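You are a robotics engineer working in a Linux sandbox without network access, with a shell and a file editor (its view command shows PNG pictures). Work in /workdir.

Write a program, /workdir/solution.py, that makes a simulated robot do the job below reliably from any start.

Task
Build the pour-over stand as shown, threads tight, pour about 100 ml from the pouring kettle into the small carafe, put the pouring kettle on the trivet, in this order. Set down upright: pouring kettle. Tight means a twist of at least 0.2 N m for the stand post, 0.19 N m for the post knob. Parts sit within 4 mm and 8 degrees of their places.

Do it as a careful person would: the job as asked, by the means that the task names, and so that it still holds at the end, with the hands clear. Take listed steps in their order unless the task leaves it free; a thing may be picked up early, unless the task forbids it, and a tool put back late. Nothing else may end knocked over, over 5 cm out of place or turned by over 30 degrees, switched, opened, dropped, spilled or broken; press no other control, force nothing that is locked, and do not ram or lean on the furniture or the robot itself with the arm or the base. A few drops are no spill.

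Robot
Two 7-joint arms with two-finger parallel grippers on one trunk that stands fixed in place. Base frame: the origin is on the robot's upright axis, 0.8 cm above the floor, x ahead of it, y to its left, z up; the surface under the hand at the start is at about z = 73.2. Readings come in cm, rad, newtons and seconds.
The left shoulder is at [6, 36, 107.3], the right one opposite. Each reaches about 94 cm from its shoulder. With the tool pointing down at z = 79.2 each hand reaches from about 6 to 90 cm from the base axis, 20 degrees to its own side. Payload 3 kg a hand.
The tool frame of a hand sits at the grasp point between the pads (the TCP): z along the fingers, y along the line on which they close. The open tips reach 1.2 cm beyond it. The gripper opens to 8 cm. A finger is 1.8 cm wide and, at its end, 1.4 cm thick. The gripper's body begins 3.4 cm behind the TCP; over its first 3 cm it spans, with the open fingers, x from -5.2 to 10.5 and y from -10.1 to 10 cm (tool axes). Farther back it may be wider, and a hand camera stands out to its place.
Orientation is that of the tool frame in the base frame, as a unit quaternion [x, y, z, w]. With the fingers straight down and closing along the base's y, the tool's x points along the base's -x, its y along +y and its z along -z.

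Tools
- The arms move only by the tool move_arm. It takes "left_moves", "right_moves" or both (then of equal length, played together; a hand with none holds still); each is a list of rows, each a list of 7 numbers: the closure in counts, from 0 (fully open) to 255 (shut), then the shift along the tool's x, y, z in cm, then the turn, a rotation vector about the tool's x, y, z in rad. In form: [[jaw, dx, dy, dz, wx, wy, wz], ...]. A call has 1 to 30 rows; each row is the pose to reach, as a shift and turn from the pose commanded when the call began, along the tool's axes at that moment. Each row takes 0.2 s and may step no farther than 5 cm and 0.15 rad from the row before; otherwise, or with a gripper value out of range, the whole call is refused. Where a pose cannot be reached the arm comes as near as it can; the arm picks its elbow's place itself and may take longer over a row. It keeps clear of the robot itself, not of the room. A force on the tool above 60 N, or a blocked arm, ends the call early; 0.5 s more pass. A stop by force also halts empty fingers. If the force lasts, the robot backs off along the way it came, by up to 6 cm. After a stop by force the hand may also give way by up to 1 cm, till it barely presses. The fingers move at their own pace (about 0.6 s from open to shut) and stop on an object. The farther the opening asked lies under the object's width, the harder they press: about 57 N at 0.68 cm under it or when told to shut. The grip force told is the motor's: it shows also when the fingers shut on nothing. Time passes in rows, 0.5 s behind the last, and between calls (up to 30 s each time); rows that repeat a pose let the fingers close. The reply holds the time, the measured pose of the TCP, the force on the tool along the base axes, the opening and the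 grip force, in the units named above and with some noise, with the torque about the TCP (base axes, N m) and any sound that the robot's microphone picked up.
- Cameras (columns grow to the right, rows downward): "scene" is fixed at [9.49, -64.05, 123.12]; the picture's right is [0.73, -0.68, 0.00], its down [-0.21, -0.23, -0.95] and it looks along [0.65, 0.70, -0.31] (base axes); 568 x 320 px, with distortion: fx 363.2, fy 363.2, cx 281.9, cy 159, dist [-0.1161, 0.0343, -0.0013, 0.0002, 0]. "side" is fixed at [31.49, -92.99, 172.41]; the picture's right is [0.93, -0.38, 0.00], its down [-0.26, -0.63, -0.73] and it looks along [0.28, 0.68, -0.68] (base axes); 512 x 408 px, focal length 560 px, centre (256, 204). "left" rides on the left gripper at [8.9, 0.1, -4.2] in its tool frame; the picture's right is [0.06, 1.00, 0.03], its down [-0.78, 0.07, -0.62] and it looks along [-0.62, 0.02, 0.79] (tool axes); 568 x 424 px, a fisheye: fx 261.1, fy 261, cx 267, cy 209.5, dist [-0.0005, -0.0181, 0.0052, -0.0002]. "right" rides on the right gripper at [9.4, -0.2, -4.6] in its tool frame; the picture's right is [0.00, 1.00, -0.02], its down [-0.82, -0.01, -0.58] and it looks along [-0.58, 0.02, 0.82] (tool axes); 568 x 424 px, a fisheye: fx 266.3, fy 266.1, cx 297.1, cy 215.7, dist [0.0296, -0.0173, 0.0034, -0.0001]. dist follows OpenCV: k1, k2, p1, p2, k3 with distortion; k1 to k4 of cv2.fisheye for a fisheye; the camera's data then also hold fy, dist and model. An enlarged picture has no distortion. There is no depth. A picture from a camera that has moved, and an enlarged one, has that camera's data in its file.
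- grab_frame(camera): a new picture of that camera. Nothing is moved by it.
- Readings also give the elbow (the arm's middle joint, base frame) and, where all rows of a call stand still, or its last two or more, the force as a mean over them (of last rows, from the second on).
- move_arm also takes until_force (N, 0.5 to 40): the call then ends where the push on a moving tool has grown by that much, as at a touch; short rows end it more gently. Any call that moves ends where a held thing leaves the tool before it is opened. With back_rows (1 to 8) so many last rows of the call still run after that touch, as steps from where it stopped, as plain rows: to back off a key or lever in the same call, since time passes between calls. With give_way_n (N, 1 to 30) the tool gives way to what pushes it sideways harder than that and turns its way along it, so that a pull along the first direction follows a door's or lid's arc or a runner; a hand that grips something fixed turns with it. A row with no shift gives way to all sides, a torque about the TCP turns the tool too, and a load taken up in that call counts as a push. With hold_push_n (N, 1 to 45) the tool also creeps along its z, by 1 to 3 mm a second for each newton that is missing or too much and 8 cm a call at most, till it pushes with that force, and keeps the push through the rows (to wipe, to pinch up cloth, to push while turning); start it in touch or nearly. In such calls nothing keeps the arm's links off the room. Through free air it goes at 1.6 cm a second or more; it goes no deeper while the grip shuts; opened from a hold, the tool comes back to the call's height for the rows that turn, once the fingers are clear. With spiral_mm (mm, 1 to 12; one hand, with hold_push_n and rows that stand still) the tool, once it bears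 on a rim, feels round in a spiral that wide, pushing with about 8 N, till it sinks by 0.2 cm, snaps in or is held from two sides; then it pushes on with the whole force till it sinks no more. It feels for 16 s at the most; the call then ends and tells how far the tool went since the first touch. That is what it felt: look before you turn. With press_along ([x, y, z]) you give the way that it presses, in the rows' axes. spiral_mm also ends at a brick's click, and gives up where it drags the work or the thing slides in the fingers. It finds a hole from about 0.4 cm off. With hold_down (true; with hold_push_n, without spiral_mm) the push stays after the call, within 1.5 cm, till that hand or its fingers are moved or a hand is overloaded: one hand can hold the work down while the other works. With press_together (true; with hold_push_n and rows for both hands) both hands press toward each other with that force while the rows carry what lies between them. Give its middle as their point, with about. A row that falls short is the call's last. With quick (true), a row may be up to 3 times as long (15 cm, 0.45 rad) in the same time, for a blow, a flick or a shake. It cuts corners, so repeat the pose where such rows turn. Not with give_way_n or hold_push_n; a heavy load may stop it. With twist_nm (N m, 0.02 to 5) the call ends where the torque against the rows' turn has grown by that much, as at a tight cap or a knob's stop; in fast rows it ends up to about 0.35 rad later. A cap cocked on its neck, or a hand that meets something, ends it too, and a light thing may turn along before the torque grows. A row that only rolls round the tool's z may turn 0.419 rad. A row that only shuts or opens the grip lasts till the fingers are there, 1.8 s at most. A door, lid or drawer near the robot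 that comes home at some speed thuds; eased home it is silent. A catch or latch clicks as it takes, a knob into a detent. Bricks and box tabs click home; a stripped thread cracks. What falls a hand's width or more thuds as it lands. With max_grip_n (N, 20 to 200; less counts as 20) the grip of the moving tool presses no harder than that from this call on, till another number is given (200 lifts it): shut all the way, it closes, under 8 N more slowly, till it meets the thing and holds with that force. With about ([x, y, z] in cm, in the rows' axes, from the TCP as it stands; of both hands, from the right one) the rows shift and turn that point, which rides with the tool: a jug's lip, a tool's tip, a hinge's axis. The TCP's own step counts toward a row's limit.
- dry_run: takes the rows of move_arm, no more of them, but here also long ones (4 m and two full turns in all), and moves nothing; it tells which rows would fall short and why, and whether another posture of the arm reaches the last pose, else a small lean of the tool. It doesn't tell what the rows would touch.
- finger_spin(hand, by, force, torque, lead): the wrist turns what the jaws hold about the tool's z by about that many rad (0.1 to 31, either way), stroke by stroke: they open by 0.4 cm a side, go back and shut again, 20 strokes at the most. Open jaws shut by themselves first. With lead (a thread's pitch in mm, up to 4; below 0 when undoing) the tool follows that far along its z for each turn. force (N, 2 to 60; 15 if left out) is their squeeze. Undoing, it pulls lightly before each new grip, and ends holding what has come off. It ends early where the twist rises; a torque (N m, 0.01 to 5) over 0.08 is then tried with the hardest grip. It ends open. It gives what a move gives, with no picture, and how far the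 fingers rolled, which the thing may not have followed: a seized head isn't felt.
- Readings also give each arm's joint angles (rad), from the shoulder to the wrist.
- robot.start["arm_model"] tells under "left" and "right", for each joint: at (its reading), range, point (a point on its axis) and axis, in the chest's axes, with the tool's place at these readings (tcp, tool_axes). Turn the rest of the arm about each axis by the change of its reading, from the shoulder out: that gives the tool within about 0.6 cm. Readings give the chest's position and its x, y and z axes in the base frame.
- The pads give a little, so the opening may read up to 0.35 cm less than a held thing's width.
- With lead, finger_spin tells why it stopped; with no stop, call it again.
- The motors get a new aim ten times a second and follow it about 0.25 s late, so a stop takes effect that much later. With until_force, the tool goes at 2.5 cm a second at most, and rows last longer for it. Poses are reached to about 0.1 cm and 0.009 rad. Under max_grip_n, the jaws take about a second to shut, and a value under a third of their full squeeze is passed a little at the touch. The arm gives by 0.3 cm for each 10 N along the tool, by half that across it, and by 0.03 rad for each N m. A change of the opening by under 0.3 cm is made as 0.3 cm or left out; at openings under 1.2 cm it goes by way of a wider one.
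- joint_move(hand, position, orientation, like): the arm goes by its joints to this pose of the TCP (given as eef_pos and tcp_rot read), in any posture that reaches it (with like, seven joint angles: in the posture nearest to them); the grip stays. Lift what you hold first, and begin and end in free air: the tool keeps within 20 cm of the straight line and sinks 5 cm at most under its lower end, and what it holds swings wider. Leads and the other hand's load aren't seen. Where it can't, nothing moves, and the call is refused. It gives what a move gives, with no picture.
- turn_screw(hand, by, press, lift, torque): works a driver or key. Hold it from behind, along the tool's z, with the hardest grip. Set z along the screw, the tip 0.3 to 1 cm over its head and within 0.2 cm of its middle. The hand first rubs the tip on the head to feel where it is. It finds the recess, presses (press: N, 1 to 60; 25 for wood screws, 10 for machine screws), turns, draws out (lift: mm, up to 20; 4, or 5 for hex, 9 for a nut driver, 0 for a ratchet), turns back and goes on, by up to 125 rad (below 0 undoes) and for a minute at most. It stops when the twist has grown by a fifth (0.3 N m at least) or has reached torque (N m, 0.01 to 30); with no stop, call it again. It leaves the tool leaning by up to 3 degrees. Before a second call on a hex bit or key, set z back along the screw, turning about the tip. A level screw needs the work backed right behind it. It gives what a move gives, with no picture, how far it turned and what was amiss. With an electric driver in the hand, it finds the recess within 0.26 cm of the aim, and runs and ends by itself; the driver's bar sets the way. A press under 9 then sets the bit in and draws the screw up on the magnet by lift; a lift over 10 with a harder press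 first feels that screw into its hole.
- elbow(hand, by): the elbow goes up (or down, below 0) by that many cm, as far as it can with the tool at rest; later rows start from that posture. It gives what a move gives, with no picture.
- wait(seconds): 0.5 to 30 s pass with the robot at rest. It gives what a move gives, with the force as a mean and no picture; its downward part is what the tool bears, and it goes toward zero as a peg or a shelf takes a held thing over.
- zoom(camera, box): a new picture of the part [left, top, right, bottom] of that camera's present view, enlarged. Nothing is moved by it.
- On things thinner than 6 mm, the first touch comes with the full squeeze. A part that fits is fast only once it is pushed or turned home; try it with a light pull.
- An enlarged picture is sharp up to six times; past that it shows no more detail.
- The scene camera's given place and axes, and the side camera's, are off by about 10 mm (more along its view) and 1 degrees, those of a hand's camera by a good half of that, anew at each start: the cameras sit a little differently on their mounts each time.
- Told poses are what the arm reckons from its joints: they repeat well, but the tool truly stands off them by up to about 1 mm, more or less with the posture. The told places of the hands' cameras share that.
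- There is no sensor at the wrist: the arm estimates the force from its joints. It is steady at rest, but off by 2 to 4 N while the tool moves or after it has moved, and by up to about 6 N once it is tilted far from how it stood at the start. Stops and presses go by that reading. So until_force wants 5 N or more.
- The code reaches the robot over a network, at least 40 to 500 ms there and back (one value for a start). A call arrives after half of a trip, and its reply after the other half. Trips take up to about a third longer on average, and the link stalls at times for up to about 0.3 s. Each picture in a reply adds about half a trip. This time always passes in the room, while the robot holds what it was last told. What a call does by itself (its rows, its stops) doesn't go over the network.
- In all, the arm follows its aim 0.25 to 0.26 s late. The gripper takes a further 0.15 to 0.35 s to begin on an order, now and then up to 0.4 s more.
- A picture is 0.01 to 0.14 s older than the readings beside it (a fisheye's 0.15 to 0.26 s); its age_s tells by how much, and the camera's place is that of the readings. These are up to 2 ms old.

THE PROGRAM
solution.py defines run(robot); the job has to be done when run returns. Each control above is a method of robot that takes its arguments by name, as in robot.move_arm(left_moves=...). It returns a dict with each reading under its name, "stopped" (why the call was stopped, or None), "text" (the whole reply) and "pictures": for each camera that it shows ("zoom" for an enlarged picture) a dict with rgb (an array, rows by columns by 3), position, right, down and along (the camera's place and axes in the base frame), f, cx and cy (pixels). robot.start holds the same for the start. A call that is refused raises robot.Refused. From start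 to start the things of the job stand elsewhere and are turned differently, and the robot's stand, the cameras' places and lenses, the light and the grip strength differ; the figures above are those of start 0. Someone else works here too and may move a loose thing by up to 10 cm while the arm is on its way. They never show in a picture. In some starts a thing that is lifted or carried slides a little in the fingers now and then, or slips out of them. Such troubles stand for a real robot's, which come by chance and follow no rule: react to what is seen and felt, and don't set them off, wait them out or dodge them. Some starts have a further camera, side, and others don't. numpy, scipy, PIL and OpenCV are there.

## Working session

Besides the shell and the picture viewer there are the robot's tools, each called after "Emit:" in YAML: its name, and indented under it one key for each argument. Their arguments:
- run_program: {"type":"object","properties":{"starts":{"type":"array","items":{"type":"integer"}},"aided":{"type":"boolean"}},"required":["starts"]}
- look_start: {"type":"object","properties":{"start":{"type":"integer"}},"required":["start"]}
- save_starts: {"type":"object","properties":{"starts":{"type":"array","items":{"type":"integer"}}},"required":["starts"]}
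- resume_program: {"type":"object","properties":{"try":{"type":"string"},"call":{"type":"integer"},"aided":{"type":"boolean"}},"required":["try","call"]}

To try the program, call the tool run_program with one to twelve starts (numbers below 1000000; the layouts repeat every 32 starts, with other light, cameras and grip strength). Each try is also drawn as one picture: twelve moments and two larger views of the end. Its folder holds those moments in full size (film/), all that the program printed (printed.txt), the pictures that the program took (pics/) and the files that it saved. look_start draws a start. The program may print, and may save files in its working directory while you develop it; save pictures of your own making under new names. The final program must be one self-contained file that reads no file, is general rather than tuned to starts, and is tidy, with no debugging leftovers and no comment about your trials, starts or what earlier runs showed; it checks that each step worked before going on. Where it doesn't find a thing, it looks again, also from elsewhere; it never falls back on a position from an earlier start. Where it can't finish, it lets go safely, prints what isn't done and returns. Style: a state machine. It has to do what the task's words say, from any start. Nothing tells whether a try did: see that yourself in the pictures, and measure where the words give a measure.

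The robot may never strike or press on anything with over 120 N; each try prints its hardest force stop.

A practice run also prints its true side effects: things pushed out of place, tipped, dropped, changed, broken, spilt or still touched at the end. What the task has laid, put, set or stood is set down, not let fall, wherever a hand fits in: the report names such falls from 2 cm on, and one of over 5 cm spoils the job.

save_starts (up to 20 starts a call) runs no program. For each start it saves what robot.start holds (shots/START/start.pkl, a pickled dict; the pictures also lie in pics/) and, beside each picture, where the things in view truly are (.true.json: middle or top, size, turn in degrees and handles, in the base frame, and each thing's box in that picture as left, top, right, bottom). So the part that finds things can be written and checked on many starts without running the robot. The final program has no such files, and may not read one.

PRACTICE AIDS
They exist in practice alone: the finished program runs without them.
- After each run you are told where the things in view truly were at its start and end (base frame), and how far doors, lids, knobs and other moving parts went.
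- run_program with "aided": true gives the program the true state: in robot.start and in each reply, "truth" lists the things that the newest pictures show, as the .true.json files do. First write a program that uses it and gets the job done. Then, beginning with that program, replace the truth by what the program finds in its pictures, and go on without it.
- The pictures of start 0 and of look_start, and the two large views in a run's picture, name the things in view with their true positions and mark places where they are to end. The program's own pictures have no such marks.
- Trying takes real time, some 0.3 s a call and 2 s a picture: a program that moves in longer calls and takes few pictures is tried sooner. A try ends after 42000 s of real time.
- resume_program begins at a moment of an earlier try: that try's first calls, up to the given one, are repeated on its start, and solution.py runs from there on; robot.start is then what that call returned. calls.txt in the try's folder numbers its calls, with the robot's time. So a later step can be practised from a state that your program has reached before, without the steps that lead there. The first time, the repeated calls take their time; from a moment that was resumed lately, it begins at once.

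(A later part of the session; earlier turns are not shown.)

```bash
cd /workdir && cat src/h_job.py
```

```text
from g_planner import *


# ---------------------------------------------------------------- the job

WANTED_ML, ML_PER_RAD, FIRST_TILT = 100.0, 660.0, 0.1
ROUGH_TABLE = 73.8
TIGHT_NM, SNUG_NM = 0.23, 0.32
MOST_TROUBLES = 7
STEPS = {"cork pad": "lay the cork pad in the base", "carafe": "stand the carafe on the pad",
         "post": "screw the post onto the base", "brass arm": "put the brass arm on the post",
         "knob": "screw the knob onto the post", "dripper": "set the dripper in the ring",
         "water": "pour 100 ml into the carafe", "kettle": "put the kettle on the trivet"}


State = Enum("State", "CALIBRATE SURVEY SEARCH PLAN PICK CARRY AIM SEAT SCREW POUR RELEASE CHECK RECOVER LET_GO PARK END")


class Job:
    """The state machine. Each state has a method of its name, which does its work and gives the next state."""

    def __init__(self, robot):
        self.robot, self.scene = robot, Scene()
        self.hands = [Hand(robot, "left"), Hand(robot, "right")]
        self.planner = Planner(self.scene, self.hands)
        self.state, self.todo, self.lost, self.troubles = State.CALIBRATE, list(STEPS), [], 0
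        self.name, self.hand, self.width = self.todo[0], self.hands[0], 8.0
        self.grasp = self.posture = self.stops = self.goal = None
        self.finger_pictures, self.empty, self.tilt, self.poured = [], None, FIRST_TILT, 0.0

    def run(self):
        while self.state is not State.END:
            self.state = self.advance()
        for step in self.todo:
            print("Not done:", STEPS[step])

    def advance(self):
        try:
            return getattr(self, self.state.name.lower())()
        except (Trouble, self.robot.Refused) as trouble:
            print(f"Trouble in {self.state.name}: {trouble}")
            self.troubles += 1
            self.lost += [name for name in getattr(trouble, "lost", ()) if name not in self.lost]
            if self.state in (State.LET_GO, State.PARK):
                return State(self.state.value + 1)
            return State.RECOVER if self.troubles <= MOST_TROUBLES else State.LET_GO

    @property
    def part(self):
        return PARTS[self.name]

    @property
    def opening(self):
        return min(self.width + self.part.play, 8)

    @property
    def helper(self):
        return self.planner.other(self.hand)

    # ------------------------------------------------------------ states

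    def calibrate(self):
        """Finds how the cameras sit on the hands, and the base, the table and the leaflet from above."""
        self.finger_pictures, pictures = [], []
        for hand in self.hands:
            if self.troubles:
                hand.glide([pose(6 * heading(2.4 * self.troubles)) @ hand.tool], 0.5)
            own = []
            for opening, sides in ((2, [0]), (8, [-5.3, 5.3])):
                hand.grip(opening)
                hand.stay(2)
                own += [hand.look(apply(hand.tool, [(1, y - 3.5, -3.6), (1, y + 3.5, -3.6), (1, y, 2.2)])) for y in sides]
            rough_mount(own)
            calibrate(own)
            self.finger_pictures += own
            pictures.append(hand.look())
        middle = np.r_[np.mean([place(hand.tool)[:2] for hand in self.hands], 0) + [10, 0], ROUGH_TABLE]
        self.scene.find_room(pictures, middle)
        self.troubles = 0
        return State.SURVEY

    def survey(self):
        """Looks at both sides of the base from two places each, and finds every thing of the job."""
        scene, pictures = self.scene, []
        for hand in self.hands:
            left = scene.poses["room"][:3, 1]
            target, eyes = place(scene.poses["base"]) + left * 14 * hand.outward, []
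            self.make_way(hand)
            for _ in range(2):
                self.travel(hand, *self.planner.viewpoint(hand, target, [48], [58, 72], eyes, scene.poses))
                pictures += [hand.look(apply(pose(target) @ all_round(8), [30, 0, 3])), hand.look(self.outline("base"))]
                eyes.append(pictures[-1].eye)
        for _ in range(2):
            base = max(scene.poses["base"] @ all_round(2), key=lambda at: scene.likeness("base", at, pictures[1::2], ()) or 0)
            scene.poses["base"] = calibrate(self.finger_pictures, scene.shapes["base"], base, pictures[1::2])
        scene.refit_room(pictures[::2])
        self.lost = scene.search(LOOSE, pictures[::2], place(scene.poses["base"]), 44)
        scene.note_clutter(pictures[::2])
        return State.SEARCH

    def search(self):
        """Looks for lost things from more and more places."""
        scene, pictures = self.scene, []
        if not self.lost:
            return State.PLAN
        free = [hand for hand in self.hands if not hand.held]
        for turn_ in range(6):
            target = place(scene.poses["base"]) + scene.poses["room"][:3, 1] * (-18 if self.lost[0] in LOOSE[:2] else 18)
            if self.lost[0] in scene.poses and turn_ < 4:
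                target = apply(scene.poses[self.lost[0]], scene.shapes[self.lost[0]].middle)
            hand = min(free, key=lambda hand: norm(hand.chain.points[0] - target))
            self.make_way(hand)
            hand.grip(8)
            eyes = [picture.eye for picture in pictures]
            self.travel(hand, *self.planner.viewpoint(hand, target, [40, 52], [45, 60, 75], eyes, scene.poses))
            pictures.append(hand.look(apply(pose(target) @ all_round(8), [22 + 3 * turn_, 0, 0])))
            if turn_:
                self.lost = scene.search(self.lost, pictures[-3:], target, 20 + 5 * turn_, 1.19 - 0.04 * turn_)
            if not self.lost:
                return State.PLAN
        raise Trouble(f"not found: {', '.join(self.lost)}")

    def plan(self):
        if not self.todo:
            return State.PARK
        if self.hand.held:
            return State.CARRY
        self.name = "kettle" if self.todo[0] == "water" else self.todo[0]
        if self.name in self.scene.built or (not self.part.thread and self.todo[0] != "water" and self.scene.is_seated(self.name)):
            return State.CHECK
        errand = self.planner.next_errand(self.name, self.todo[0] == "water")
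        self.name, self.hand, self.grasp, self.width, self.posture, self.stops = errand[1:]
        return State.PICK

    def pick(self):
        hand, name, part, scene = self.hand, self.name, self.part, self.scene
        self.make_way(hand)
        hand.grip(self.opening)
        self.travel(hand, scene.poses[name] @ self.grasp @ shift(z=-BACK_OFF), self.posture)
        self.check_surroundings(hand)
        self.measure([name], hand.look(self.outline(name)))
        tool, hand.way_out = scene.poses[name] @ self.grasp, hand.tool
        if hand.follow([tool @ shift(z=1.5 - BACK_OFF), tool], 0.12, until_force=8):
            raise Trouble(f"the hand met something on its way to the {name}", name)
        if part.thread and scene.is_seated(name):
            return State.SCREW
        hand.grip(0, part.grip)
        if self.dropped():
            raise Trouble(f"the fingers missed the {name}", name)
        astray = place(inverse(hand.tool) @ tool)
        hand.held, hand.hold = name, shift(y=-astray[1]) @ inverse(hand.tool) @ scene.poses.pop(name)
        hand.way_out = shift(z=LIFT) @ hand.tool
        self.withdraw(hand)
        return State.CARRY

    def carry(self):
        hand, name, pour = self.hand, self.name, self.todo[0] == "water" and self.stops is None
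        self.measure_hold()
        self.make_way(hand)
        goals = self.planner.goals(name, pour) if self.stops is None else self.stops
        grasp = inverse(hand.hold)
        if name == "kettle":
            cost, _, goal, way = self.planner.level_ways(hand, hand.q[None], (hand.tool @ hand.hold)[None], grasp[None], goals, pour)
            if not np.isfinite(cost):
                raise Trouble("no way was found to carry the kettle")
            hand.glide(way, 0.4)
            self.goal = goals[goal]
        else:
            cost, postures = self.planner.handle(hand, name, goals, grasp[None], self.stops is None)
            self.goal, posture = self.planner.cheapest(cost[0], postures[0], goals, f"set the {name} down")
            self.travel(hand, shift(z=rise_over(name) if self.stops is None else LIFT) @ self.goal @ grasp, posture)
        return State.POUR if pour else State.AIM

    def aim(self):
        """Brings the held thing to just over its place, by sight."""
        hand, name, part, scene = self.hand, self.name, self.part, self.scene
        self.measure_hold()
        self.check_surroundings(hand)
        if self.stops is None:
            parents = list(dict.fromkeys(["base"] * (name != "kettle") + [part.parent]))
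            on_parent = inverse(scene.poses[part.parent]) @ self.goal
            self.measure(parents, hand.look(self.outline(*parents)))
            self.goal = scene.poses[part.parent] @ on_parent
        if name == "post":
            self.goal = pose(heading(2.4 * self.troubles) * 0.11 * np.sqrt(self.troubles)) @ self.goal
        hand.way_out = hand.tool
        for height in (1.3, 1.1, 0.9):
            hand.glide([shift(z=part.entry + height) @ self.goal @ inverse(hand.hold)], 0.1)
            self.measure_hold()
            dev("aim", miss=self.off_goal()[:2])  # DEV
            if norm(self.off_goal()[:2]) < (0.06 if self.stops is None and name != "kettle" else 0.25):
                break
        return State.SEAT

    def seat(self):
        """Lowers the held thing till it bears, and feels for the hole if it stays high."""
        hand, name, part = self.hand, self.name, self.part
        into_hole = self.stops is None and name != "kettle"
        hand.follow([shift(z=-0.7 - self.off_goal()[2]) @ hand.tool], 0.035, until_force=6)
        if self.dropped() or abs(self.off_goal()[2]) > 0.45 * part.entry:
            self.measure_hold()
        high = self.off_goal()[2]
        dev("seat", high=high)  # DEV
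        if into_hole and (high > 0.45 * part.entry or name == "knob"):
            felt = hand.press_down(8, 3, spiral_mm=4)
            high = self.off_goal()[2] - 0.15 * ("sank" in (felt or ""))
            dev("spiral", high=high, found=felt)  # DEV
        if self.dropped() or not -0.6 < high < (0.55 * part.entry + 0.05 if into_hole else 0.6):
            if into_hole and part.thread:
                hand.follow([hand.tool @ turn(z=-0.5)], 0.5)  # frees a thread that may have caught
            raise Trouble(f"the {name} did not come to rest in its place")
        self.scene.poses[name] = self.goal
        if not (into_hole and part.thread):
            return State.RELEASE
        on_axis = frame(place(hand.tool @ hand.hold) + UP * part.grasps[0, 2, 3], -UP, hand.tool[:3, 0])
        far, angle = apart(hand.tool, on_axis)
        dev("axis", far=far, angle=angle)  # DEV
        if far > 0.25 or angle > 0.035:
            hand.grip(self.width + 1.2)
            hand.held, hand.way_out = None, on_axis @ shift(z=-BACK_OFF)
            hand.glide([on_axis], 0.1)
        return State.SCREW

    def screw(self):
        """Screws the post or the knob tight, while the other hand holds the base down or bars the brass arm."""
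        hand, helper, name = self.hand, self.helper, self.name
        hand.held, hand.way_out, top = None, hand.tool @ shift(z=-BACK_OFF), hand.tool[2, 3]
        self.lost = ["base", name]
        tool, posture = self.planner.hold_down(helper) if name == "post" else self.planner.backstop(helper)
        helper.grip(0, 20)
        self.travel(helper, tool @ shift(z=-BACK_OFF), posture)
        helper.way_out = helper.tool
        helper.glide([tool], 0.12)
        if name == "post":
            helper.press_down(15, 8, hold_down=True)
            dev("press", by=place(helper.tool) - place(tool), force=helper.reading("force"))  # DEV
        for attempt in range(9):
            hand.spin(SNUG_NM)
            if hand.bears_twist(np.interp(attempt, [4, 8], [SNUG_NM, TIGHT_NM])):
                dev("screw", sank=top - hand.tool[2, 3])  # DEV
                self.lost = []
                return State.RELEASE
            if top - hand.tool[2, 3] > self.part.thread + 0.7:
                break
        raise Trouble(f"the {name} does not get tight")

    def release(self):
        hand = self.hand
        hand.grip(self.opening)
        hand.held, hand.way_out = None, hand.tool @ shift(z=-BACK_OFF)
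        if self.stops is None:
            self.scene.add_to_stand(self.name)
        self.withdraw(self.helper)
        self.withdraw(hand)
        return State.CHECK if self.stops is None else State.PLAN

    def check(self):
        """Sees that the thing sits in its place."""
        scene, name, hand = self.scene, self.name, self.hand
        if self.troubles:
            middle = apply(scene.poses[name], scene.shapes[name].middle)
            self.travel(hand, *self.planner.viewpoint(hand, middle, [28, 36], [45, 60], (), scene.built + [name]))
        picture, covers = hand.look(self.outline(name, self.part.parent)), self.covers(name)
        self.measure(["trivet" if name == "kettle" else "base"], picture)
        freedom = (1, 1, 0.05, 0.01, 0.01, 0.2 * (not self.part.round))
        at = scene.poses[name] = fit(scene.shapes[name], scene.poses[name], [picture], freedom, covers)
        likeness = scene.likeness(name, at, [picture], covers) or 0
        dev("check", name=name, at=at, off=place(at) - place(scene.seat(name)), rot=np.degrees(rotvec(inverse(scene.seat(name)) @ at)), like=likeness)  # DEV
        if name == "knob": dev("armyaw", rot=np.degrees(rotvec(inverse(scene.seat("brass arm")) @ fit(scene.shapes["brass arm"], scene.seat("brass arm"), [picture], (0.3, 0.3, 0.05, 0.01, 0.01, 0.2), self.covers("brass arm")))))  # DEV
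        if not self.part.thread and (likeness < 0.8 or not scene.is_seated(name)):
            scene.built = [other for other in scene.built if other != name]
            raise Trouble(f"the {name} is not in its place", name)
        scene.add_to_stand(name)
        return self.step_done()

    def pour(self):
        """Tips the kettle bit by bit over the dripper while the other hand's camera watches the level in the carafe."""
        hand, helper, scene = self.hand, self.helper, self.scene
        helper.grip(8)
        self.travel(helper, *self.planner.level_view(helper, yaw_of(self.goal)))
        self.measure(["base"], helper.look(self.outline("base")))
        view, carafe = self.outline("cork pad", "carafe"), scene.poses["carafe"]
        self.empty = self.empty or (helper.look(view), carafe)
        hand.way_out, step = hand.tool, 0.0
        while self.poured < WANTED_ML - 4:
            self.tilt += step
            if self.tilt > MOST_TILT + 0.1:
                raise Trouble("the kettle gives too little water")
            self.poured += step * ML_PER_RAD * (self.poured > 0)
            for again in range(4 if self.poured else 1):
                self.measure_hold()
                self.tip(self.tilt, 0.015 * (again > 0))
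                hand.stay(10)
            volumes, merit = water_levels((helper.look(view), carafe), self.empty)
            likely = merit * (volumes > 10) * ramp(abs(volumes - self.poured), 60, 20)
            if likely.max() > 0.25:
                self.poured = volumes[likely.argmax()]
            elif merit.max() > 0.12 and not self.poured:
                self.poured = 12.0
            dev("pour", tilt=np.degrees(self.tilt), poured=self.poured, ml=volumes[likely.argmax()], likely=likely.max(), merit=merit.max())  # DEV
            step = np.clip(0.9 * (WANTED_ML - self.poured) / ML_PER_RAD, 0.008, 0.045)
        self.tip(0.0)
        hand.way_out = None
        return self.step_done()

    def recover(self):
        """Gets both hands into free air, and notes a thing that has left the fingers."""
        hand, scene = self.hand, self.scene
        if not scene.poses:
            return State.CALIBRATE
        if hand.held and self.dropped():
            middle = apply(hand.tool @ hand.hold, scene.shapes[hand.held].middle)
            scene.poses[hand.held] = pose(np.r_[middle[:2], scene.table])
            self.lost, hand.held = list(dict.fromkeys([hand.held, *self.lost])), None
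        if hand.held and self.troubles % 3 == 0 and len(places := scene.free_places(hand.held)):
            self.stops = places.reshape(-1, 4, 4)
        if not hand.held:
            hand.grip(self.opening)
            if self.posture is not None and self.troubles > bool(self.lost):
                self.planner.shunned.append((hand, self.posture))
        for each in (self.helper, hand):
            self.withdraw(each)
        return State.SEARCH if len(scene.poses) > 3 else State.SURVEY

    def let_go(self):
        """Gives up: puts a held thing down on a free place of the table, or else on what is under it."""
        hand, scene = self.hand, self.scene
        self.recover()
        if hand.held:
            self.stops = scene.free_places(hand.held).reshape(-1, 4, 4)
            with suppress(Trouble, self.robot.Refused):
                self.carry()
            hand.follow([shift(z=scene.table - 0.7 - (hand.tool @ hand.hold)[2, 3]) @ hand.tool], 0.08, until_force=6)
            scene.poses[hand.held] = hand.tool @ hand.hold
            self.release()
        return State.PARK

    def park(self):
        for hand in (self.hand, self.helper) if self.scene.poses else ():
            self.make_way(hand)
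        return State.END

    # ------------------------------------------------------------ what the states share

    def step_done(self):
        self.todo.pop(0)
        self.troubles, self.planner.shunned, self.stops = 0, [], None
        return State.PLAN

    def travel(self, hand, tool, posture):
        """Takes the hand through free air to the pose, in about this posture."""
        goal = hand.chain.track(posture[None], tool[None], 6)[0][0]
        route = self.planner.route(hand, goal)
        for a, b in zip(route, route[1:]):
            stops = np.linspace(a, b, int(abs(b - a)[:6].max() / 1.2) + 2)[1:]
            for q, at in zip(stops, hand.chain.forward(stops)[0]):
                hand.swing(q, at)
        hand.stay(1)

    def withdraw(self, hand):
        if hand.way_out is not None:
            way_out, hand.way_out = hand.way_out, None
            hand.glide([way_out], 0.2)

    def make_way(self, hand):
        """Parks the other arm at its side, unless it holds something."""
        other = self.planner.other(hand)
        posture = np.array([0.55 * other.outward * other.chain.axes[0, 2], -0.5, 0, 1.8, 0, 1.7, np.clip(other.q[6], -2, 0.5)])
        if not other.held and abs(other.q - posture).max() > 0.25:
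            self.travel(other, other.chain.forward(posture[None])[0][0], posture)

    def tip(self, tilt, leeway=0.0):
        """Turns the kettle about the tip of its spout to this tilt, unless it is within the leeway of it."""
        hand = self.hand
        now = -np.arcsin((hand.tool @ hand.hold)[2, 0])
        if abs(tilt - now) > leeway:
            tilts = np.linspace(now, tilt, int(abs(tilt - now) / 0.1) + 2)[1:]
            hand.glide([self.planner.pouring(yaw_of(self.goal), each) @ inverse(hand.hold) for each in tilts], 0.2)

    def pose_of(self, name):
        return self.hand.tool @ self.hand.hold if name == self.hand.held else self.scene.poses[name]

    def outline(self, *names):
        """Points round these things, for a picture to take in."""
        points = np.concatenate([apply(self.pose_of(name), self.scene.shapes[name].hull) for name in names])
        return (points + 1.2 * np.r_[np.eye(3), -np.eye(3)][:, None]).reshape(-1, 3)

    def covers(self, name):
        """What may hide a thing."""
        held = self.hand.held
        return self.scene.solids(name) + ([(self.scene.shapes[held], self.pose_of(held))] if held not in (None, name) else [])

    def measure(self, names, picture):
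        """Sets the poses of resting things by a picture from close by."""
        for name in names:
            at = self.scene.refit(name, self.scene.poses[name], [picture], self.covers(name))
            likeness = self.scene.likeness(name, at, [picture], self.covers(name))
            dev("measure", name=name, at=at, by=place(at) - place(self.scene.poses[name]), like=likeness)  # DEV
            if likeness is not None and likeness < 1.0 - 0.04 * self.troubles - 0.2 * (name in self.scene.built[1:]):
                raise Trouble(f"the {name} is not where it was", "base" if name in self.scene.built else name)
            self.scene.move(name, at)

    def check_surroundings(self, hand):
        """Makes sure that the loose things in view still stand where they were seen."""
        scene, picture = self.scene, hand.look()
        for name in LOOSE:
            if name in scene.poses and name not in scene.built:
                seen = in_sight(picture, apply(scene.poses[name], scene.shapes[name].hull), self.covers(name))
                if seen.mean() > 0.7:
                    at = scene.refit(name, scene.poses[name], [picture], self.covers(name), (0.5, 0.25))
                    likeness = scene.likeness(name, at, [picture], self.covers(name))
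                    if (likeness or 2) < 1.1: dev("around", name=name, like=likeness)  # DEV
                    if likeness is not None and likeness < 0.8:
                        raise Trouble(f"the {name} has been moved", name)

    def dropped(self):
        return abs(self.hand.gap - self.width) > 0.35

    def off_goal(self):
        return place(self.hand.tool @ self.hand.hold) - place(self.goal)

    def measure_hold(self):
        """Sees that the thing is still in the fingers, and how it sits there now."""
        hand, shape = self.hand, self.scene.shapes[self.name]
        if self.dropped():
            raise Trouble(f"the {self.name} has left the fingers")
        picture, at = hand.look(self.outline(self.name)), hand.tool @ hand.hold
        starts = [at, *shift(z=[-0.35, -0.7, -1.1, 0.4]) @ at, *hand.tool @ turn(y=[-0.25, -0.1, 0.1, 0.25]) @ hand.hold,
                  *hand.tool @ shift(x=[-0.5, 0.5]) @ hand.hold]
        poses = [fit(shape, start, [picture], (0.1, 0.03, 0.2, 0.01, 0.04, 0.03), (), picture.tool, (0.3, 0.15, 0.08))
                 for start in starts]
        merit = [(self.scene.likeness(self.name, each, [picture], ()) or 0) * (1 - 0.03 * min(np.sqrt(k), 3))
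                 for k, each in enumerate(poses)]
        at = poses[np.argmax(merit)]  # DEV
        change = inverse(picture.tool) @ at @ inverse(hand.hold)  # DEV
        dev("hold", name=self.name, at=at, by=place(change), rot=np.degrees(rotvec(change)), like=max(merit), k=int(np.argmax(merit)))  # DEV
        hand.hold = inverse(picture.tool) @ poses[np.argmax(merit)]


def run(robot):
    Job(robot).run()
```

```bash
cd /workdir && cat src/g_planner.py
```

```text
from f_scene import *


# ---------------------------------------------------------------- planning

BACK_OFF, LIFT, CARRY_HEIGHT, MOST_TILT = 7.0, 4.0, 24.5, np.radians(44)
HARD = 5.0
SPOUT_TIP = np.array([SPOUT[-1][0], 0, SPOUT[-1][1]])


def strain(clearance, slack):
    """The cost of working with this much room (cm) and joint slack (rad); infinite where there is too little."""
    clearance, slack = np.minimum(clearance, 3) - 0.15, np.minimum(slack, 0.6) - 0.03
    return np.where((clearance > 0) & (slack > 0), 1 / (abs(clearance) + 0.1) + 0.25 / (abs(slack) + 0.02), np.inf)


def rise_over(name):
    """How high above its seat a thing is brought before it is set in."""
    return PARTS[name].thread + PARTS[name].entry + 3.2


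class Errand(NamedTuple):
    """Which hand takes which thing and how; stops are the poses in which it may be put down, if not at its seat."""
    cost: float
    name: str
    hand: Hand
    grasp: np.ndarray
    width: float
    posture: np.ndarray
    stops: np.ndarray


class Planner:
    """Chooses grasps, postures, viewpoints and ways that keep clear of everything."""

    def __init__(self, scene, hands, coming=()):
        self.scene, self.hands, self.coming = scene, hands, coming
        self.shunned, self.chance = [], np.random.default_rng(0)

    def within(self, scene):
        return Planner(scene, self.hands)

    def other(self, hand):
        return self.hands[hand is self.hands[0]]

    def hand_room(self, tools, gap, but=()):
        """The hand's clearance at these poses; the finger tips may come close to the table."""
        balls = hand_balls(gap)
        height = tools[:, 2, :3] @ balls[:, :3].T + tools[:, 2, 3:] - balls[:, 3] - self.scene.table
        height[:, :-len(PALM)] += 1.5 * (height[:, :-len(PALM)] > 0.2)
        room = height.min(1)
        above = np.flatnonzero(room > 0)
        for some in np.split(above, range(200, len(above), 200)):
            room[some] = np.minimum(room[some], self.scene.clearance(apply(tools[some], balls[:, :3]), balls[:, 3], but))
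        return room

    def load_room(self, name, poses, but=()):
        hull = self.scene.shapes[name].hull
        points = apply(poses, hull[thin_out(hull, 1.6)])
        return np.minimum(points[..., 2].min(1) - self.scene.table, self.scene.clearance(points, 0.3, [name, *but]))

    def other_room(self, hand, middles, radii):
        """For each set of balls, the distance from the other arm and what it holds, now and in its coming postures."""
        other = self.other(hand)
        postures = np.array([other.q, *self.coming])
        theirs, sizes = other.chain.bulk(postures)
        if other.held:
            hull = self.scene.shapes[other.held].hull
            load = apply(other.chain.forward(postures)[0] @ other.hold, hull[thin_out(hull, 6)])
            theirs, sizes = np.concatenate([theirs, load], 1), np.r_[sizes, np.ones(load.shape[1])]
        return np.min([(norm(middles[:, :, None] - balls) - radii[:, None] - sizes).min((1, 2)) for balls in theirs], 0)

    def arm_room(self, hand, q, alone=False):
        """The arm's clearance from the room, from the robot's body and, unless it is alone, from the other arm."""
        middles, radii = hand.chain.bulk(q)
        arm, size = middles[:, :len(FOREARM) + 3], radii[:len(FOREARM) + 3] + 0.5
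        room = np.min([self.scene.clearance(arm, size), (arm[..., 2] - size).min(1) - self.scene.table,
                       (box_distance(middles[:, 2:], [-20, -44, 0], [15, 44, 118]) - radii[2:]).min(1)], 0)
        return room if alone else np.minimum(room, self.other_room(hand, middles, radii) / 2)

    def reach(self, hand, tools, gap, but=(), rise=0.0, back=0.0, alone=True):
        """Costs and postures (tools, tries) of being at these poses, with a way up and a way back from each."""
        legs = [shift(z=up * share) @ tools @ shift(z=-out * share)
                for up, out in ((rise, 0), (0, back)) if up or out for share in (0.4, 1)]
        room = self.hand_room(tools, gap, but)
        for leg in legs:
            room[room > 0.15] = np.minimum(room[room > 0.15], self.hand_room(leg[room > 0.15], gap, but))
        near = (room > 0.15) & (norm(apply(tools, [0, 0, -21]) - hand.chain.points[0]) < 82)
        cost, postures = np.full((len(tools), 6), np.inf), np.zeros((len(tools), 6, 7))
        if near.any():
            postures[near], slack = hand.chain.solve(tools[near])
            i, k = np.nonzero(slack > 0.03)
            i, slack = np.flatnonzero(near)[i], slack[i, k]
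            if len(i):
                q = postures[i, k]
                for leg in legs[1::2]:
                    slack = np.minimum(slack, hand.chain.track(q, leg[i], 5)[1])
                twist = 0.15 * abs(q[:, [2, 4]]).sum(1) + 0.03 * norm(q - hand.q)
                cost[i, k] = strain(np.minimum(room[i], self.arm_room(hand, q, alone)), slack) + twist
        return cost, postures

    def dislike(self, name):
        """What each grasp of a thing costs against the best one; infinite where the open hand would touch the thing."""
        part = PARTS[name]
        balls = np.array([hand_balls(opening) for opening in part.openings])
        room = (self.scene.shapes[name].distance(apply(part.grasps, balls[..., :3])) - balls[..., 3]).min(1)
        return np.where(room > -0.2, 1.2 * norm(part.grasps[:, :3, 2] - part.grasps[0, :3, 2]), np.inf)

    def handle(self, hand, name, poses, grasps, placing):
        """Costs and postures (grasps, poses, tries) of taking a thing up from these poses, or of setting it down there."""
        part = PARTS[name]
        tools = (poses @ grasps[:, None]).reshape(-1, 4, 4)
        but, rise = ([name, part.parent], rise_over(name)) if placing else ([name], LIFT)
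        cost, postures = self.reach(hand, tools, part.openings.max(), but, rise, BACK_OFF)
        return cost.reshape(len(grasps), len(poses), 6), postures.reshape(len(grasps), len(poses), 6, 7)

    def pouring(self, yaws, tilt):
        """The kettle's poses at this tilt, with the spout's tip as low over the dripper's middle as it can be."""
        tilted = turn(y=tilt) @ pose(-SPOUT_TIP)
        points = apply(tilted, self.scene.shapes["kettle"].hull)
        height = max(0.9 - points[norm(points[:, :2]) < 5.3, 2].min(), 2.0)
        return pose(place(self.scene.seat("dripper")) + UP * (DRIPPER_TOP + height)) @ turn(z=yaws) @ tilted

    def level_ways(self, hand, postures, starts, grasps, goals, pour, extra=0.0):
        """The best way to carry the kettle upright from one of the starts to one of the goals, and to pour or let go.
        Gives its cost, the numbers of its start and goal, and the tool's poses up to a place over the goal."""
        s, g, long_way = (v.ravel() for v in np.mgrid[:len(starts), :len(goals), :2])
        swing = wrap(yaw_of(goals[g]) - yaw_of(starts[s]))
        swing -= 2 * np.pi * np.sign(swing) * long_way
        s, g, swing = s[abs(swing) < 4.5], g[abs(swing) < 4.5], swing[abs(swing) < 4.5]
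        first = shift(z=np.maximum(self.scene.table + LIFT - starts[s, 2, 3], 0)) @ starts[s] @ grasps[s]
        last = shift(z=0.0 if pour else LIFT) @ goals[g] @ grasps[s]
        high = [shift(z=self.scene.table + CARRY_HEIGHT - (end @ inverse(grasps[s]))[:, 2, 3]) @ end for end in (first, last)]
        high = [pose(unit((hand.chain.points[0] - place(top)) * [1, 1, 0]) * abs(top - end)[:, 2, 3:] * 0.25) @ top
                for top, end in zip(high, (first, last))]
        unturned = pose(place(high[1])) @ turn(z=-swing) @ pose(rotation=high[1][:, :3, :3])
        way = [blend(first, high[0], share) for share in np.linspace(0, 1, 5)]
        for share in np.linspace(0, 1, 13)[1:]:
            between = blend(high[0], unturned, share)
            way.append(pose(place(between)) @ turn(z=swing * share) @ pose(rotation=between[:, :3, :3]))
        way += [blend(high[1], last, share) for share in np.linspace(0, 1, 5)[1:]]
        if pour:
            tail = [self.pouring(yaw_of(goals[g]), tilt) @ grasps[s] for tilt in np.linspace(0, MOST_TILT, 6)[1:]]
        else:
            tail = [goals[g] @ grasps[s] @ shift(z=-BACK_OFF * share) for share in (0, 0.5, 1)]
        tools = np.stack(way + tail, 1)
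        q, slack = np.tile(postures[s, None], (1, tools.shape[1], 1)), np.ones(len(s))
        for k in range(tools.shape[1]):
            live = slack > 0.03
            if live.any():
                q[live, k], now = hand.chain.track(q[live, k - 1], tools[live, k], 3)
                slack[live] = np.minimum(slack[live], now)
        effort = 0.08 * norm(np.diff(q, axis=1)).sum(1) + np.broadcast_to(extra, (len(starts), len(goals)))[s, g]
        hope, best = strain(3, slack) + effort, (np.inf, 0, 0, None)
        for i in np.argsort(hope)[:250]:
            if hope[i] + 0.3 < best[0]:
                loads = tools[i] @ inverse(grasps[s[i]])
                room = min(self.hand_room(tools[i], PARTS["kettle"].openings.max(), ["kettle"]).min(),
                           self.load_room("kettle", loads[:len(way) - 4 * pour]).min(), self.arm_room(hand, q[i], True).min(),
                           self.load_room("kettle", loads, ["dripper"]).min() if pour else 3)
                if (cost := strain(room, slack[i]) + effort[i]) < best[0]:
                    best = cost, s[i], g[i], tools[i, :len(way)]
        return best

    def goals(self, name, pour):
        """The poses in which a thing may be brought to its place."""
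        if pour:
            return self.pouring(np.arange(24) * np.pi / 12, 0.0)
        return shift(z=PARTS[name].thread) @ self.scene.seat(name) @ all_round(1 if name == "brass arm" else 24)

    def taking(self, name):
        """Costs and postures (hands, grasps, turns, tries) of taking a thing up from where it is."""
        poses = self.scene.poses[name] @ all_round(24 if PARTS[name].round else 1)
        cost, postures = map(np.array, zip(*(self.handle(hand, name, poses, PARTS[name].grasps, False) for hand in self.hands)))
        for hand, posture in self.shunned:
            cost[self.hands.index(hand)] += 3.0 * (norm(postures[self.hands.index(hand)] - posture) < 0.6)
        caught = self.load_room(name, shift(z=[2.5, 4, 5.5, 7]) @ poses[0], self.scene.built).min() < 0.3
        return cost + self.dislike(name)[:, None, None] + HARD * caught, postures

    def setting(self, name, places, final):
        """The costs (hands, grasps, places) of setting a thing down, in the best of each place's turns."""
        usable = PARTS[name].for_seat | (not final)
        cost = np.full((2, len(usable), len(places)), np.inf)
        for its_cost, hand in zip(cost, self.hands):
            tries = self.handle(hand, name, places.reshape(-1, 4, 4), PARTS[name].grasps[usable], final)[0]
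            its_cost[usable] = tries.reshape(usable.sum(), *places.shape[:2], 6).min((2, 3))
        return cost

    def transfers(self, name, taking, places, extra, final, pour=False):
        """For each hand, the cheapest errand that brings a thing to one of the places, which have these extra costs."""
        part, at, errands = PARTS[name], self.scene.poses[name], []
        setting = [None] * 2 if name == "kettle" else self.setting(name, places, final)
        for hand, cost, postures, then in zip(self.hands, *taking, setting):
            cost = np.where((part.for_seat | (not final))[:, None, None], cost, np.inf)
            if not np.isfinite(cost).any() or not len(places):
                continue
            if name == "kettle":
                g, t, k = np.unravel_index(np.argsort(cost, None), cost.shape)
                unlike = np.sort(np.unique(np.c_[g, np.round(postures[g, t, k] / 2)], axis=0, return_index=True)[1])
                g, t, k = (v[unlike][np.isfinite(cost[g, t, k][unlike])][:20] for v in (g, t, k))
                total, i, goal, _ = self.level_ways(hand, postures[g, t, k], np.tile(at, (len(g), 1, 1)), part.grasps[g],
                                                    places[:, 0], pour, cost[g, t, k, None] + extra)
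                g, t, k = g[i], t[i], k[i]
            else:
                totals = cost[..., None] + (then + extra)[:, None, None]
                total, (g, t, k, goal) = totals.min(), np.unravel_index(totals.argmin(), totals.shape)
            grasp = all_round(cost.shape[1])[t] @ part.grasps[g]
            errands.append(Errand(total, name, hand, grasp, part.widths[g], postures[g, t, k], None if final else places[goal]))
        return errands

    def errands(self, name, pour=False, aside=False, away_from=None):
        """Ways to bring a thing to its seat, or to a place on the table from where that will be easier."""
        later, taking = self.within(self.scene.foreseen(name)), self.taking(name)
        goals = later.goals(name, pour)[:, None]
        errands = [] if aside else self.transfers(name, taking, goals, 0.0, True, pour)
        if np.isfinite(taking[0]).any() and all(errand.cost > 8 for errand in errands) and not later.scene.is_seated(name):
            places = self.scene.free_places(name)
            there, finish = later.setting(name, places, False), later.setting(name, goals[::3], True).min(2)
            for _ in range(2):
                onward = (there + (self.dislike(name) + finish)[..., None]).min((0, 1)) + 3
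                finish = np.minimum(finish, (there + onward).min(2, initial=np.inf))
            if away_from:
                hull = apply(self.scene.poses[away_from], self.scene.shapes[away_from].hull)
                onward += 20 * ramp(norm(place(places[:, :1]) - hull).min(1), 18, 8) ** 2
            errands += self.transfers(name, taking, places, onward, False)
        return [errand for errand in errands if np.isfinite(errand.cost)]

    def hardship(self, name, scene):
        return self.within(scene).taking(name)[0].min()

    def next_errand(self, name, pour):
        """What to do next for this thing's step. A thing that the stand would shut in, or one in the way, is set aside first."""
        scene = self.scene
        loose = [other for other in PARTS if other not in scene.built and other != "kettle"]

        def shut_in(other):
            bare = scene.without(*(each for each in loose if each != other))
            then = self.hardship(other, bare.foreseen(other))
            return then > HARD and self.hardship(other, bare) < then - 2

        for wanted in [other for other in loose if other != name and shut_in(other)] + [name]:
            errands, hardship = self.errands(wanted, pour, wanted != name), self.hardship(wanted, scene)
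            if hardship > HARD and not scene.is_seated(wanted):
                others = [other for other in loose if other != wanted]
                for group in [*combinations(others, 1), *combinations(others, 2)]:
                    if self.hardship(wanted, scene.without(*group)) < hardship - 2:
                        if asides := sum((self.errands(other, False, True, wanted) for other in group), []):
                            errands = asides
                            break
            if errands:
                self.last_cost = min(errand.cost for errand in errands)  # DEV
                return min(errands, key=lambda errand: errand.cost)
        raise Trouble(f"no way was found to take the {name}", name)

    def cheapest(self, cost, postures, tools, purpose):
        if not np.isfinite(cost).any():
            raise Trouble(f"no way was found to {purpose}")
        i, k = np.unravel_index(cost.argmin(), cost.shape)
        self.last_cost = cost[i, k]  # DEV
        return tools[i], postures[i, k]

    def detour(self, hand, cost, postures):
        """An extra cost for each possible posture to which the straight way is barred."""
        extra, possible = np.zeros(cost.shape), np.isfinite(cost)
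        if possible.any():
            room = [self.arm_room(hand, hand.q + (postures[possible] - hand.q) * share) for share in (0.3, 0.5, 0.7, 0.85)]
            extra[possible] = 2 * ramp(np.min(room, 0), 4, -2)
        return extra

    def viewpoint(self, hand, target, distances, slopes, earlier=(), subject=()):
        """A tool pose and posture from which the camera sees the target freely, away from the earlier eyes."""
        far, slope, bearing, roll = (v.ravel() for v in np.meshgrid(
            distances, np.radians(slopes), np.arange(18) * np.pi / 9, np.arange(4) * np.pi / 2))
        gaze = slanting(bearing, slope)
        eyes = target - gaze * far[:, None]
        tools = frame(eyes, gaze, UP) @ turn(z=roll) @ turn(y=0.4) @ pose(-place(hand.camera.mount))
        cost, postures = self.reach(hand, tools, 8, alone=False)
        lines = target + (eyes - target)[:, None] * np.linspace(0.15, 0.8, 14)[:, None]
        sight = np.minimum(self.scene.clearance(lines, 0, subject), self.other_room(hand, lines, np.zeros(1)) + 2)
        cost += 3 * ramp(sight, 4.5, 1)[:, None]
        for eye in earlier:
            cost += 2 * ramp(norm(unit(eye - target) + gaze), 0.6, 0)[:, None]
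        return self.cheapest(cost + self.detour(hand, cost, postures), postures, tools, "look at the work")

    def level_view(self, hand, yaw):
        """The pose and posture in which a hand watches the carafe while the other one pours."""
        pourer = self.other(hand)
        coming = [pourer.q]
        for tilt in np.linspace(0, MOST_TILT + 0.1, 4)[1:]:
            coming.append(pourer.chain.track(coming[-1][None], self.pouring([yaw], tilt) @ inverse(pourer.hold))[0][0])
        middle = place(self.scene.poses["carafe"]) + 4 * UP
        return Planner(self.scene, self.hands, coming[2:]).viewpoint(hand, middle, [27, 36], [17, 25], (), self.scene.built[:3])

    def steadying(self, hand, tools, name, dislike):
        """The best of these poses in which shut fingers touch a thing, clear of the other hand as it spins."""
        balls = np.r_[PALM, HAND_BULK[:3]]
        middles = apply(inverse(self.other(hand).tool) @ tools, balls[:, :3])
        swept = (np.maximum(norm(middles[..., :2]) - 11.2, middles[..., 2] + 2.2) - balls[:, 3]).min(1)
        cost, postures = self.reach(hand, tools, 0, [name], back=BACK_OFF, alone=False)
        cost += (strain(swept + 1, 1) + dislike)[:, None] + self.detour(hand, cost, postures)
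        return self.cheapest(cost, postures, tools, f"steady the {name}")

    def hold_down(self, hand):
        """A pose just over a place where shut fingers can press on the base."""
        x, y, bearing, slope = (v.ravel() for v in np.meshgrid(
            [-1.5, 7.5], [-4.3, 4.3], np.arange(24) * np.pi / 12, np.radians([25, 40, 55])))
        tools = frame(0 * UP, slanting(bearing, slope), UP)
        tools = self.scene.poses["base"] @ shift(x, y, BASE_TOP + 0.5) @ tools @ shift(0.8, 0, -1.2)
        return self.steadying(hand, tools, "base", 0.5 * (x < 0))

    def backstop(self, hand):
        """A pose in which shut fingers bar the brass arm's ring from turning along with the knob."""
        bearing, slope, roll = (np.radians(v.ravel()) for v in np.meshgrid(range(75, 136, 15), [3, 15, 27], range(-90, 91, 30)))
        tools, ahead = frame(0 * UP, slanting(bearing, slope), -UP) @ turn(z=roll), heading(bearing)
        corners = apply(tools, [(x, y, 1.2) for x in (-0.7, 0.7) for y in (-1.3, 1.3)])
        tools = pose([SPAN, 0, 0.3] - ahead * (2.95 + np.sum(corners * ahead[:, None], -1).max(1))[:, None]
                     - UP * corners[..., 2].mean(1)[:, None] * 0.5) @ tools
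        return self.steadying(hand, self.scene.seat("brass arm") @ tools, "brass arm", abs(bearing - 1.77) + 0.5 * abs(roll))

    def route(self, hand, goal):
        """Postures that lead to the goal posture by straight moves of the joints, through free air."""
        chain, ends = hand.chain, np.array([hand.q, goal])
        tools = chain.forward(ends)[0]
        inward = unit(([25, 0, 0] + 0.5 * chain.points[0] - place(tools)) * [1, 1, 0])
        nodes = [ends, [(turned, -0.3, 0, 1.8, 0, 1.5, ends[:, 6].mean()) for turned in (-0.5, 0, 0.5)]]
        for offset in (UP + 0.1 * inward, UP + inward, 0.3 * UP + inward, 0.5 * UP - tools[:, :3, 2]):
            q = ends
            for far in (6, 13, 20, 28):
                q, slack = chain.track(q, pose(unit(offset) * far) @ tools, 5)
                nodes.append(q[slack > 0.03])
        nodes.append(np.linspace(*ends, 60) + self.chance.normal(0, 0.4, (60, 7)))
        nodes = np.concatenate(nodes)

        def room(q):
            poses = chain.forward(q)[0]
            least = np.minimum(self.hand_room(poses, hand.gap), self.arm_room(hand, q))
            return np.minimum(least, self.load_room(hand.held, poses @ hand.hold)) if hand.held else least

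        def risk(a, b):
            length = abs(a - b) @ [70, 70, 50, 55, 25, 25, 12] + 1e-6
            q = a + (b - a) * np.linspace(0, 1, int(length / 3) + 3)[:, None]
            if room(q[2::4]).min() < -1:
                return np.inf
            free, low = room(q), ramp(chain.forward(q)[0][:, 2, 3] - self.scene.table, 16, 8)
            if free.min() < min(1.0, free[0] - 0.1, free[-1] - 0.1):
                return np.inf
            return length * np.mean(0.12 * np.maximum(3.5 - free, 0) ** 2 + 0.1 * low)

        nodes = nodes[(room(nodes) > 1.0) & (chain.slack(nodes) > 0.03) | (np.arange(len(nodes)) < 2)]
        cost, known = 1.2 + 2 * norm(nodes[:, None] - nodes), set()
        while True:
            before = csgraph.dijkstra(cost, indices=0, return_predecessors=True)[1]
            if before[1] < 0:
                raise Trouble(f"no free way was found for the {hand.side} arm")
            path = [1]
            while path[0]:
                path.insert(0, before[path[0]])
            unknown = [(a, b) for a, b in zip(path, path[1:]) if (a, b) not in known]
            if not unknown:
                return nodes[path]
            for a, b in unknown:
                cost[a, b] += risk(nodes[a], nodes[b])
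                known.add((a, b))
```

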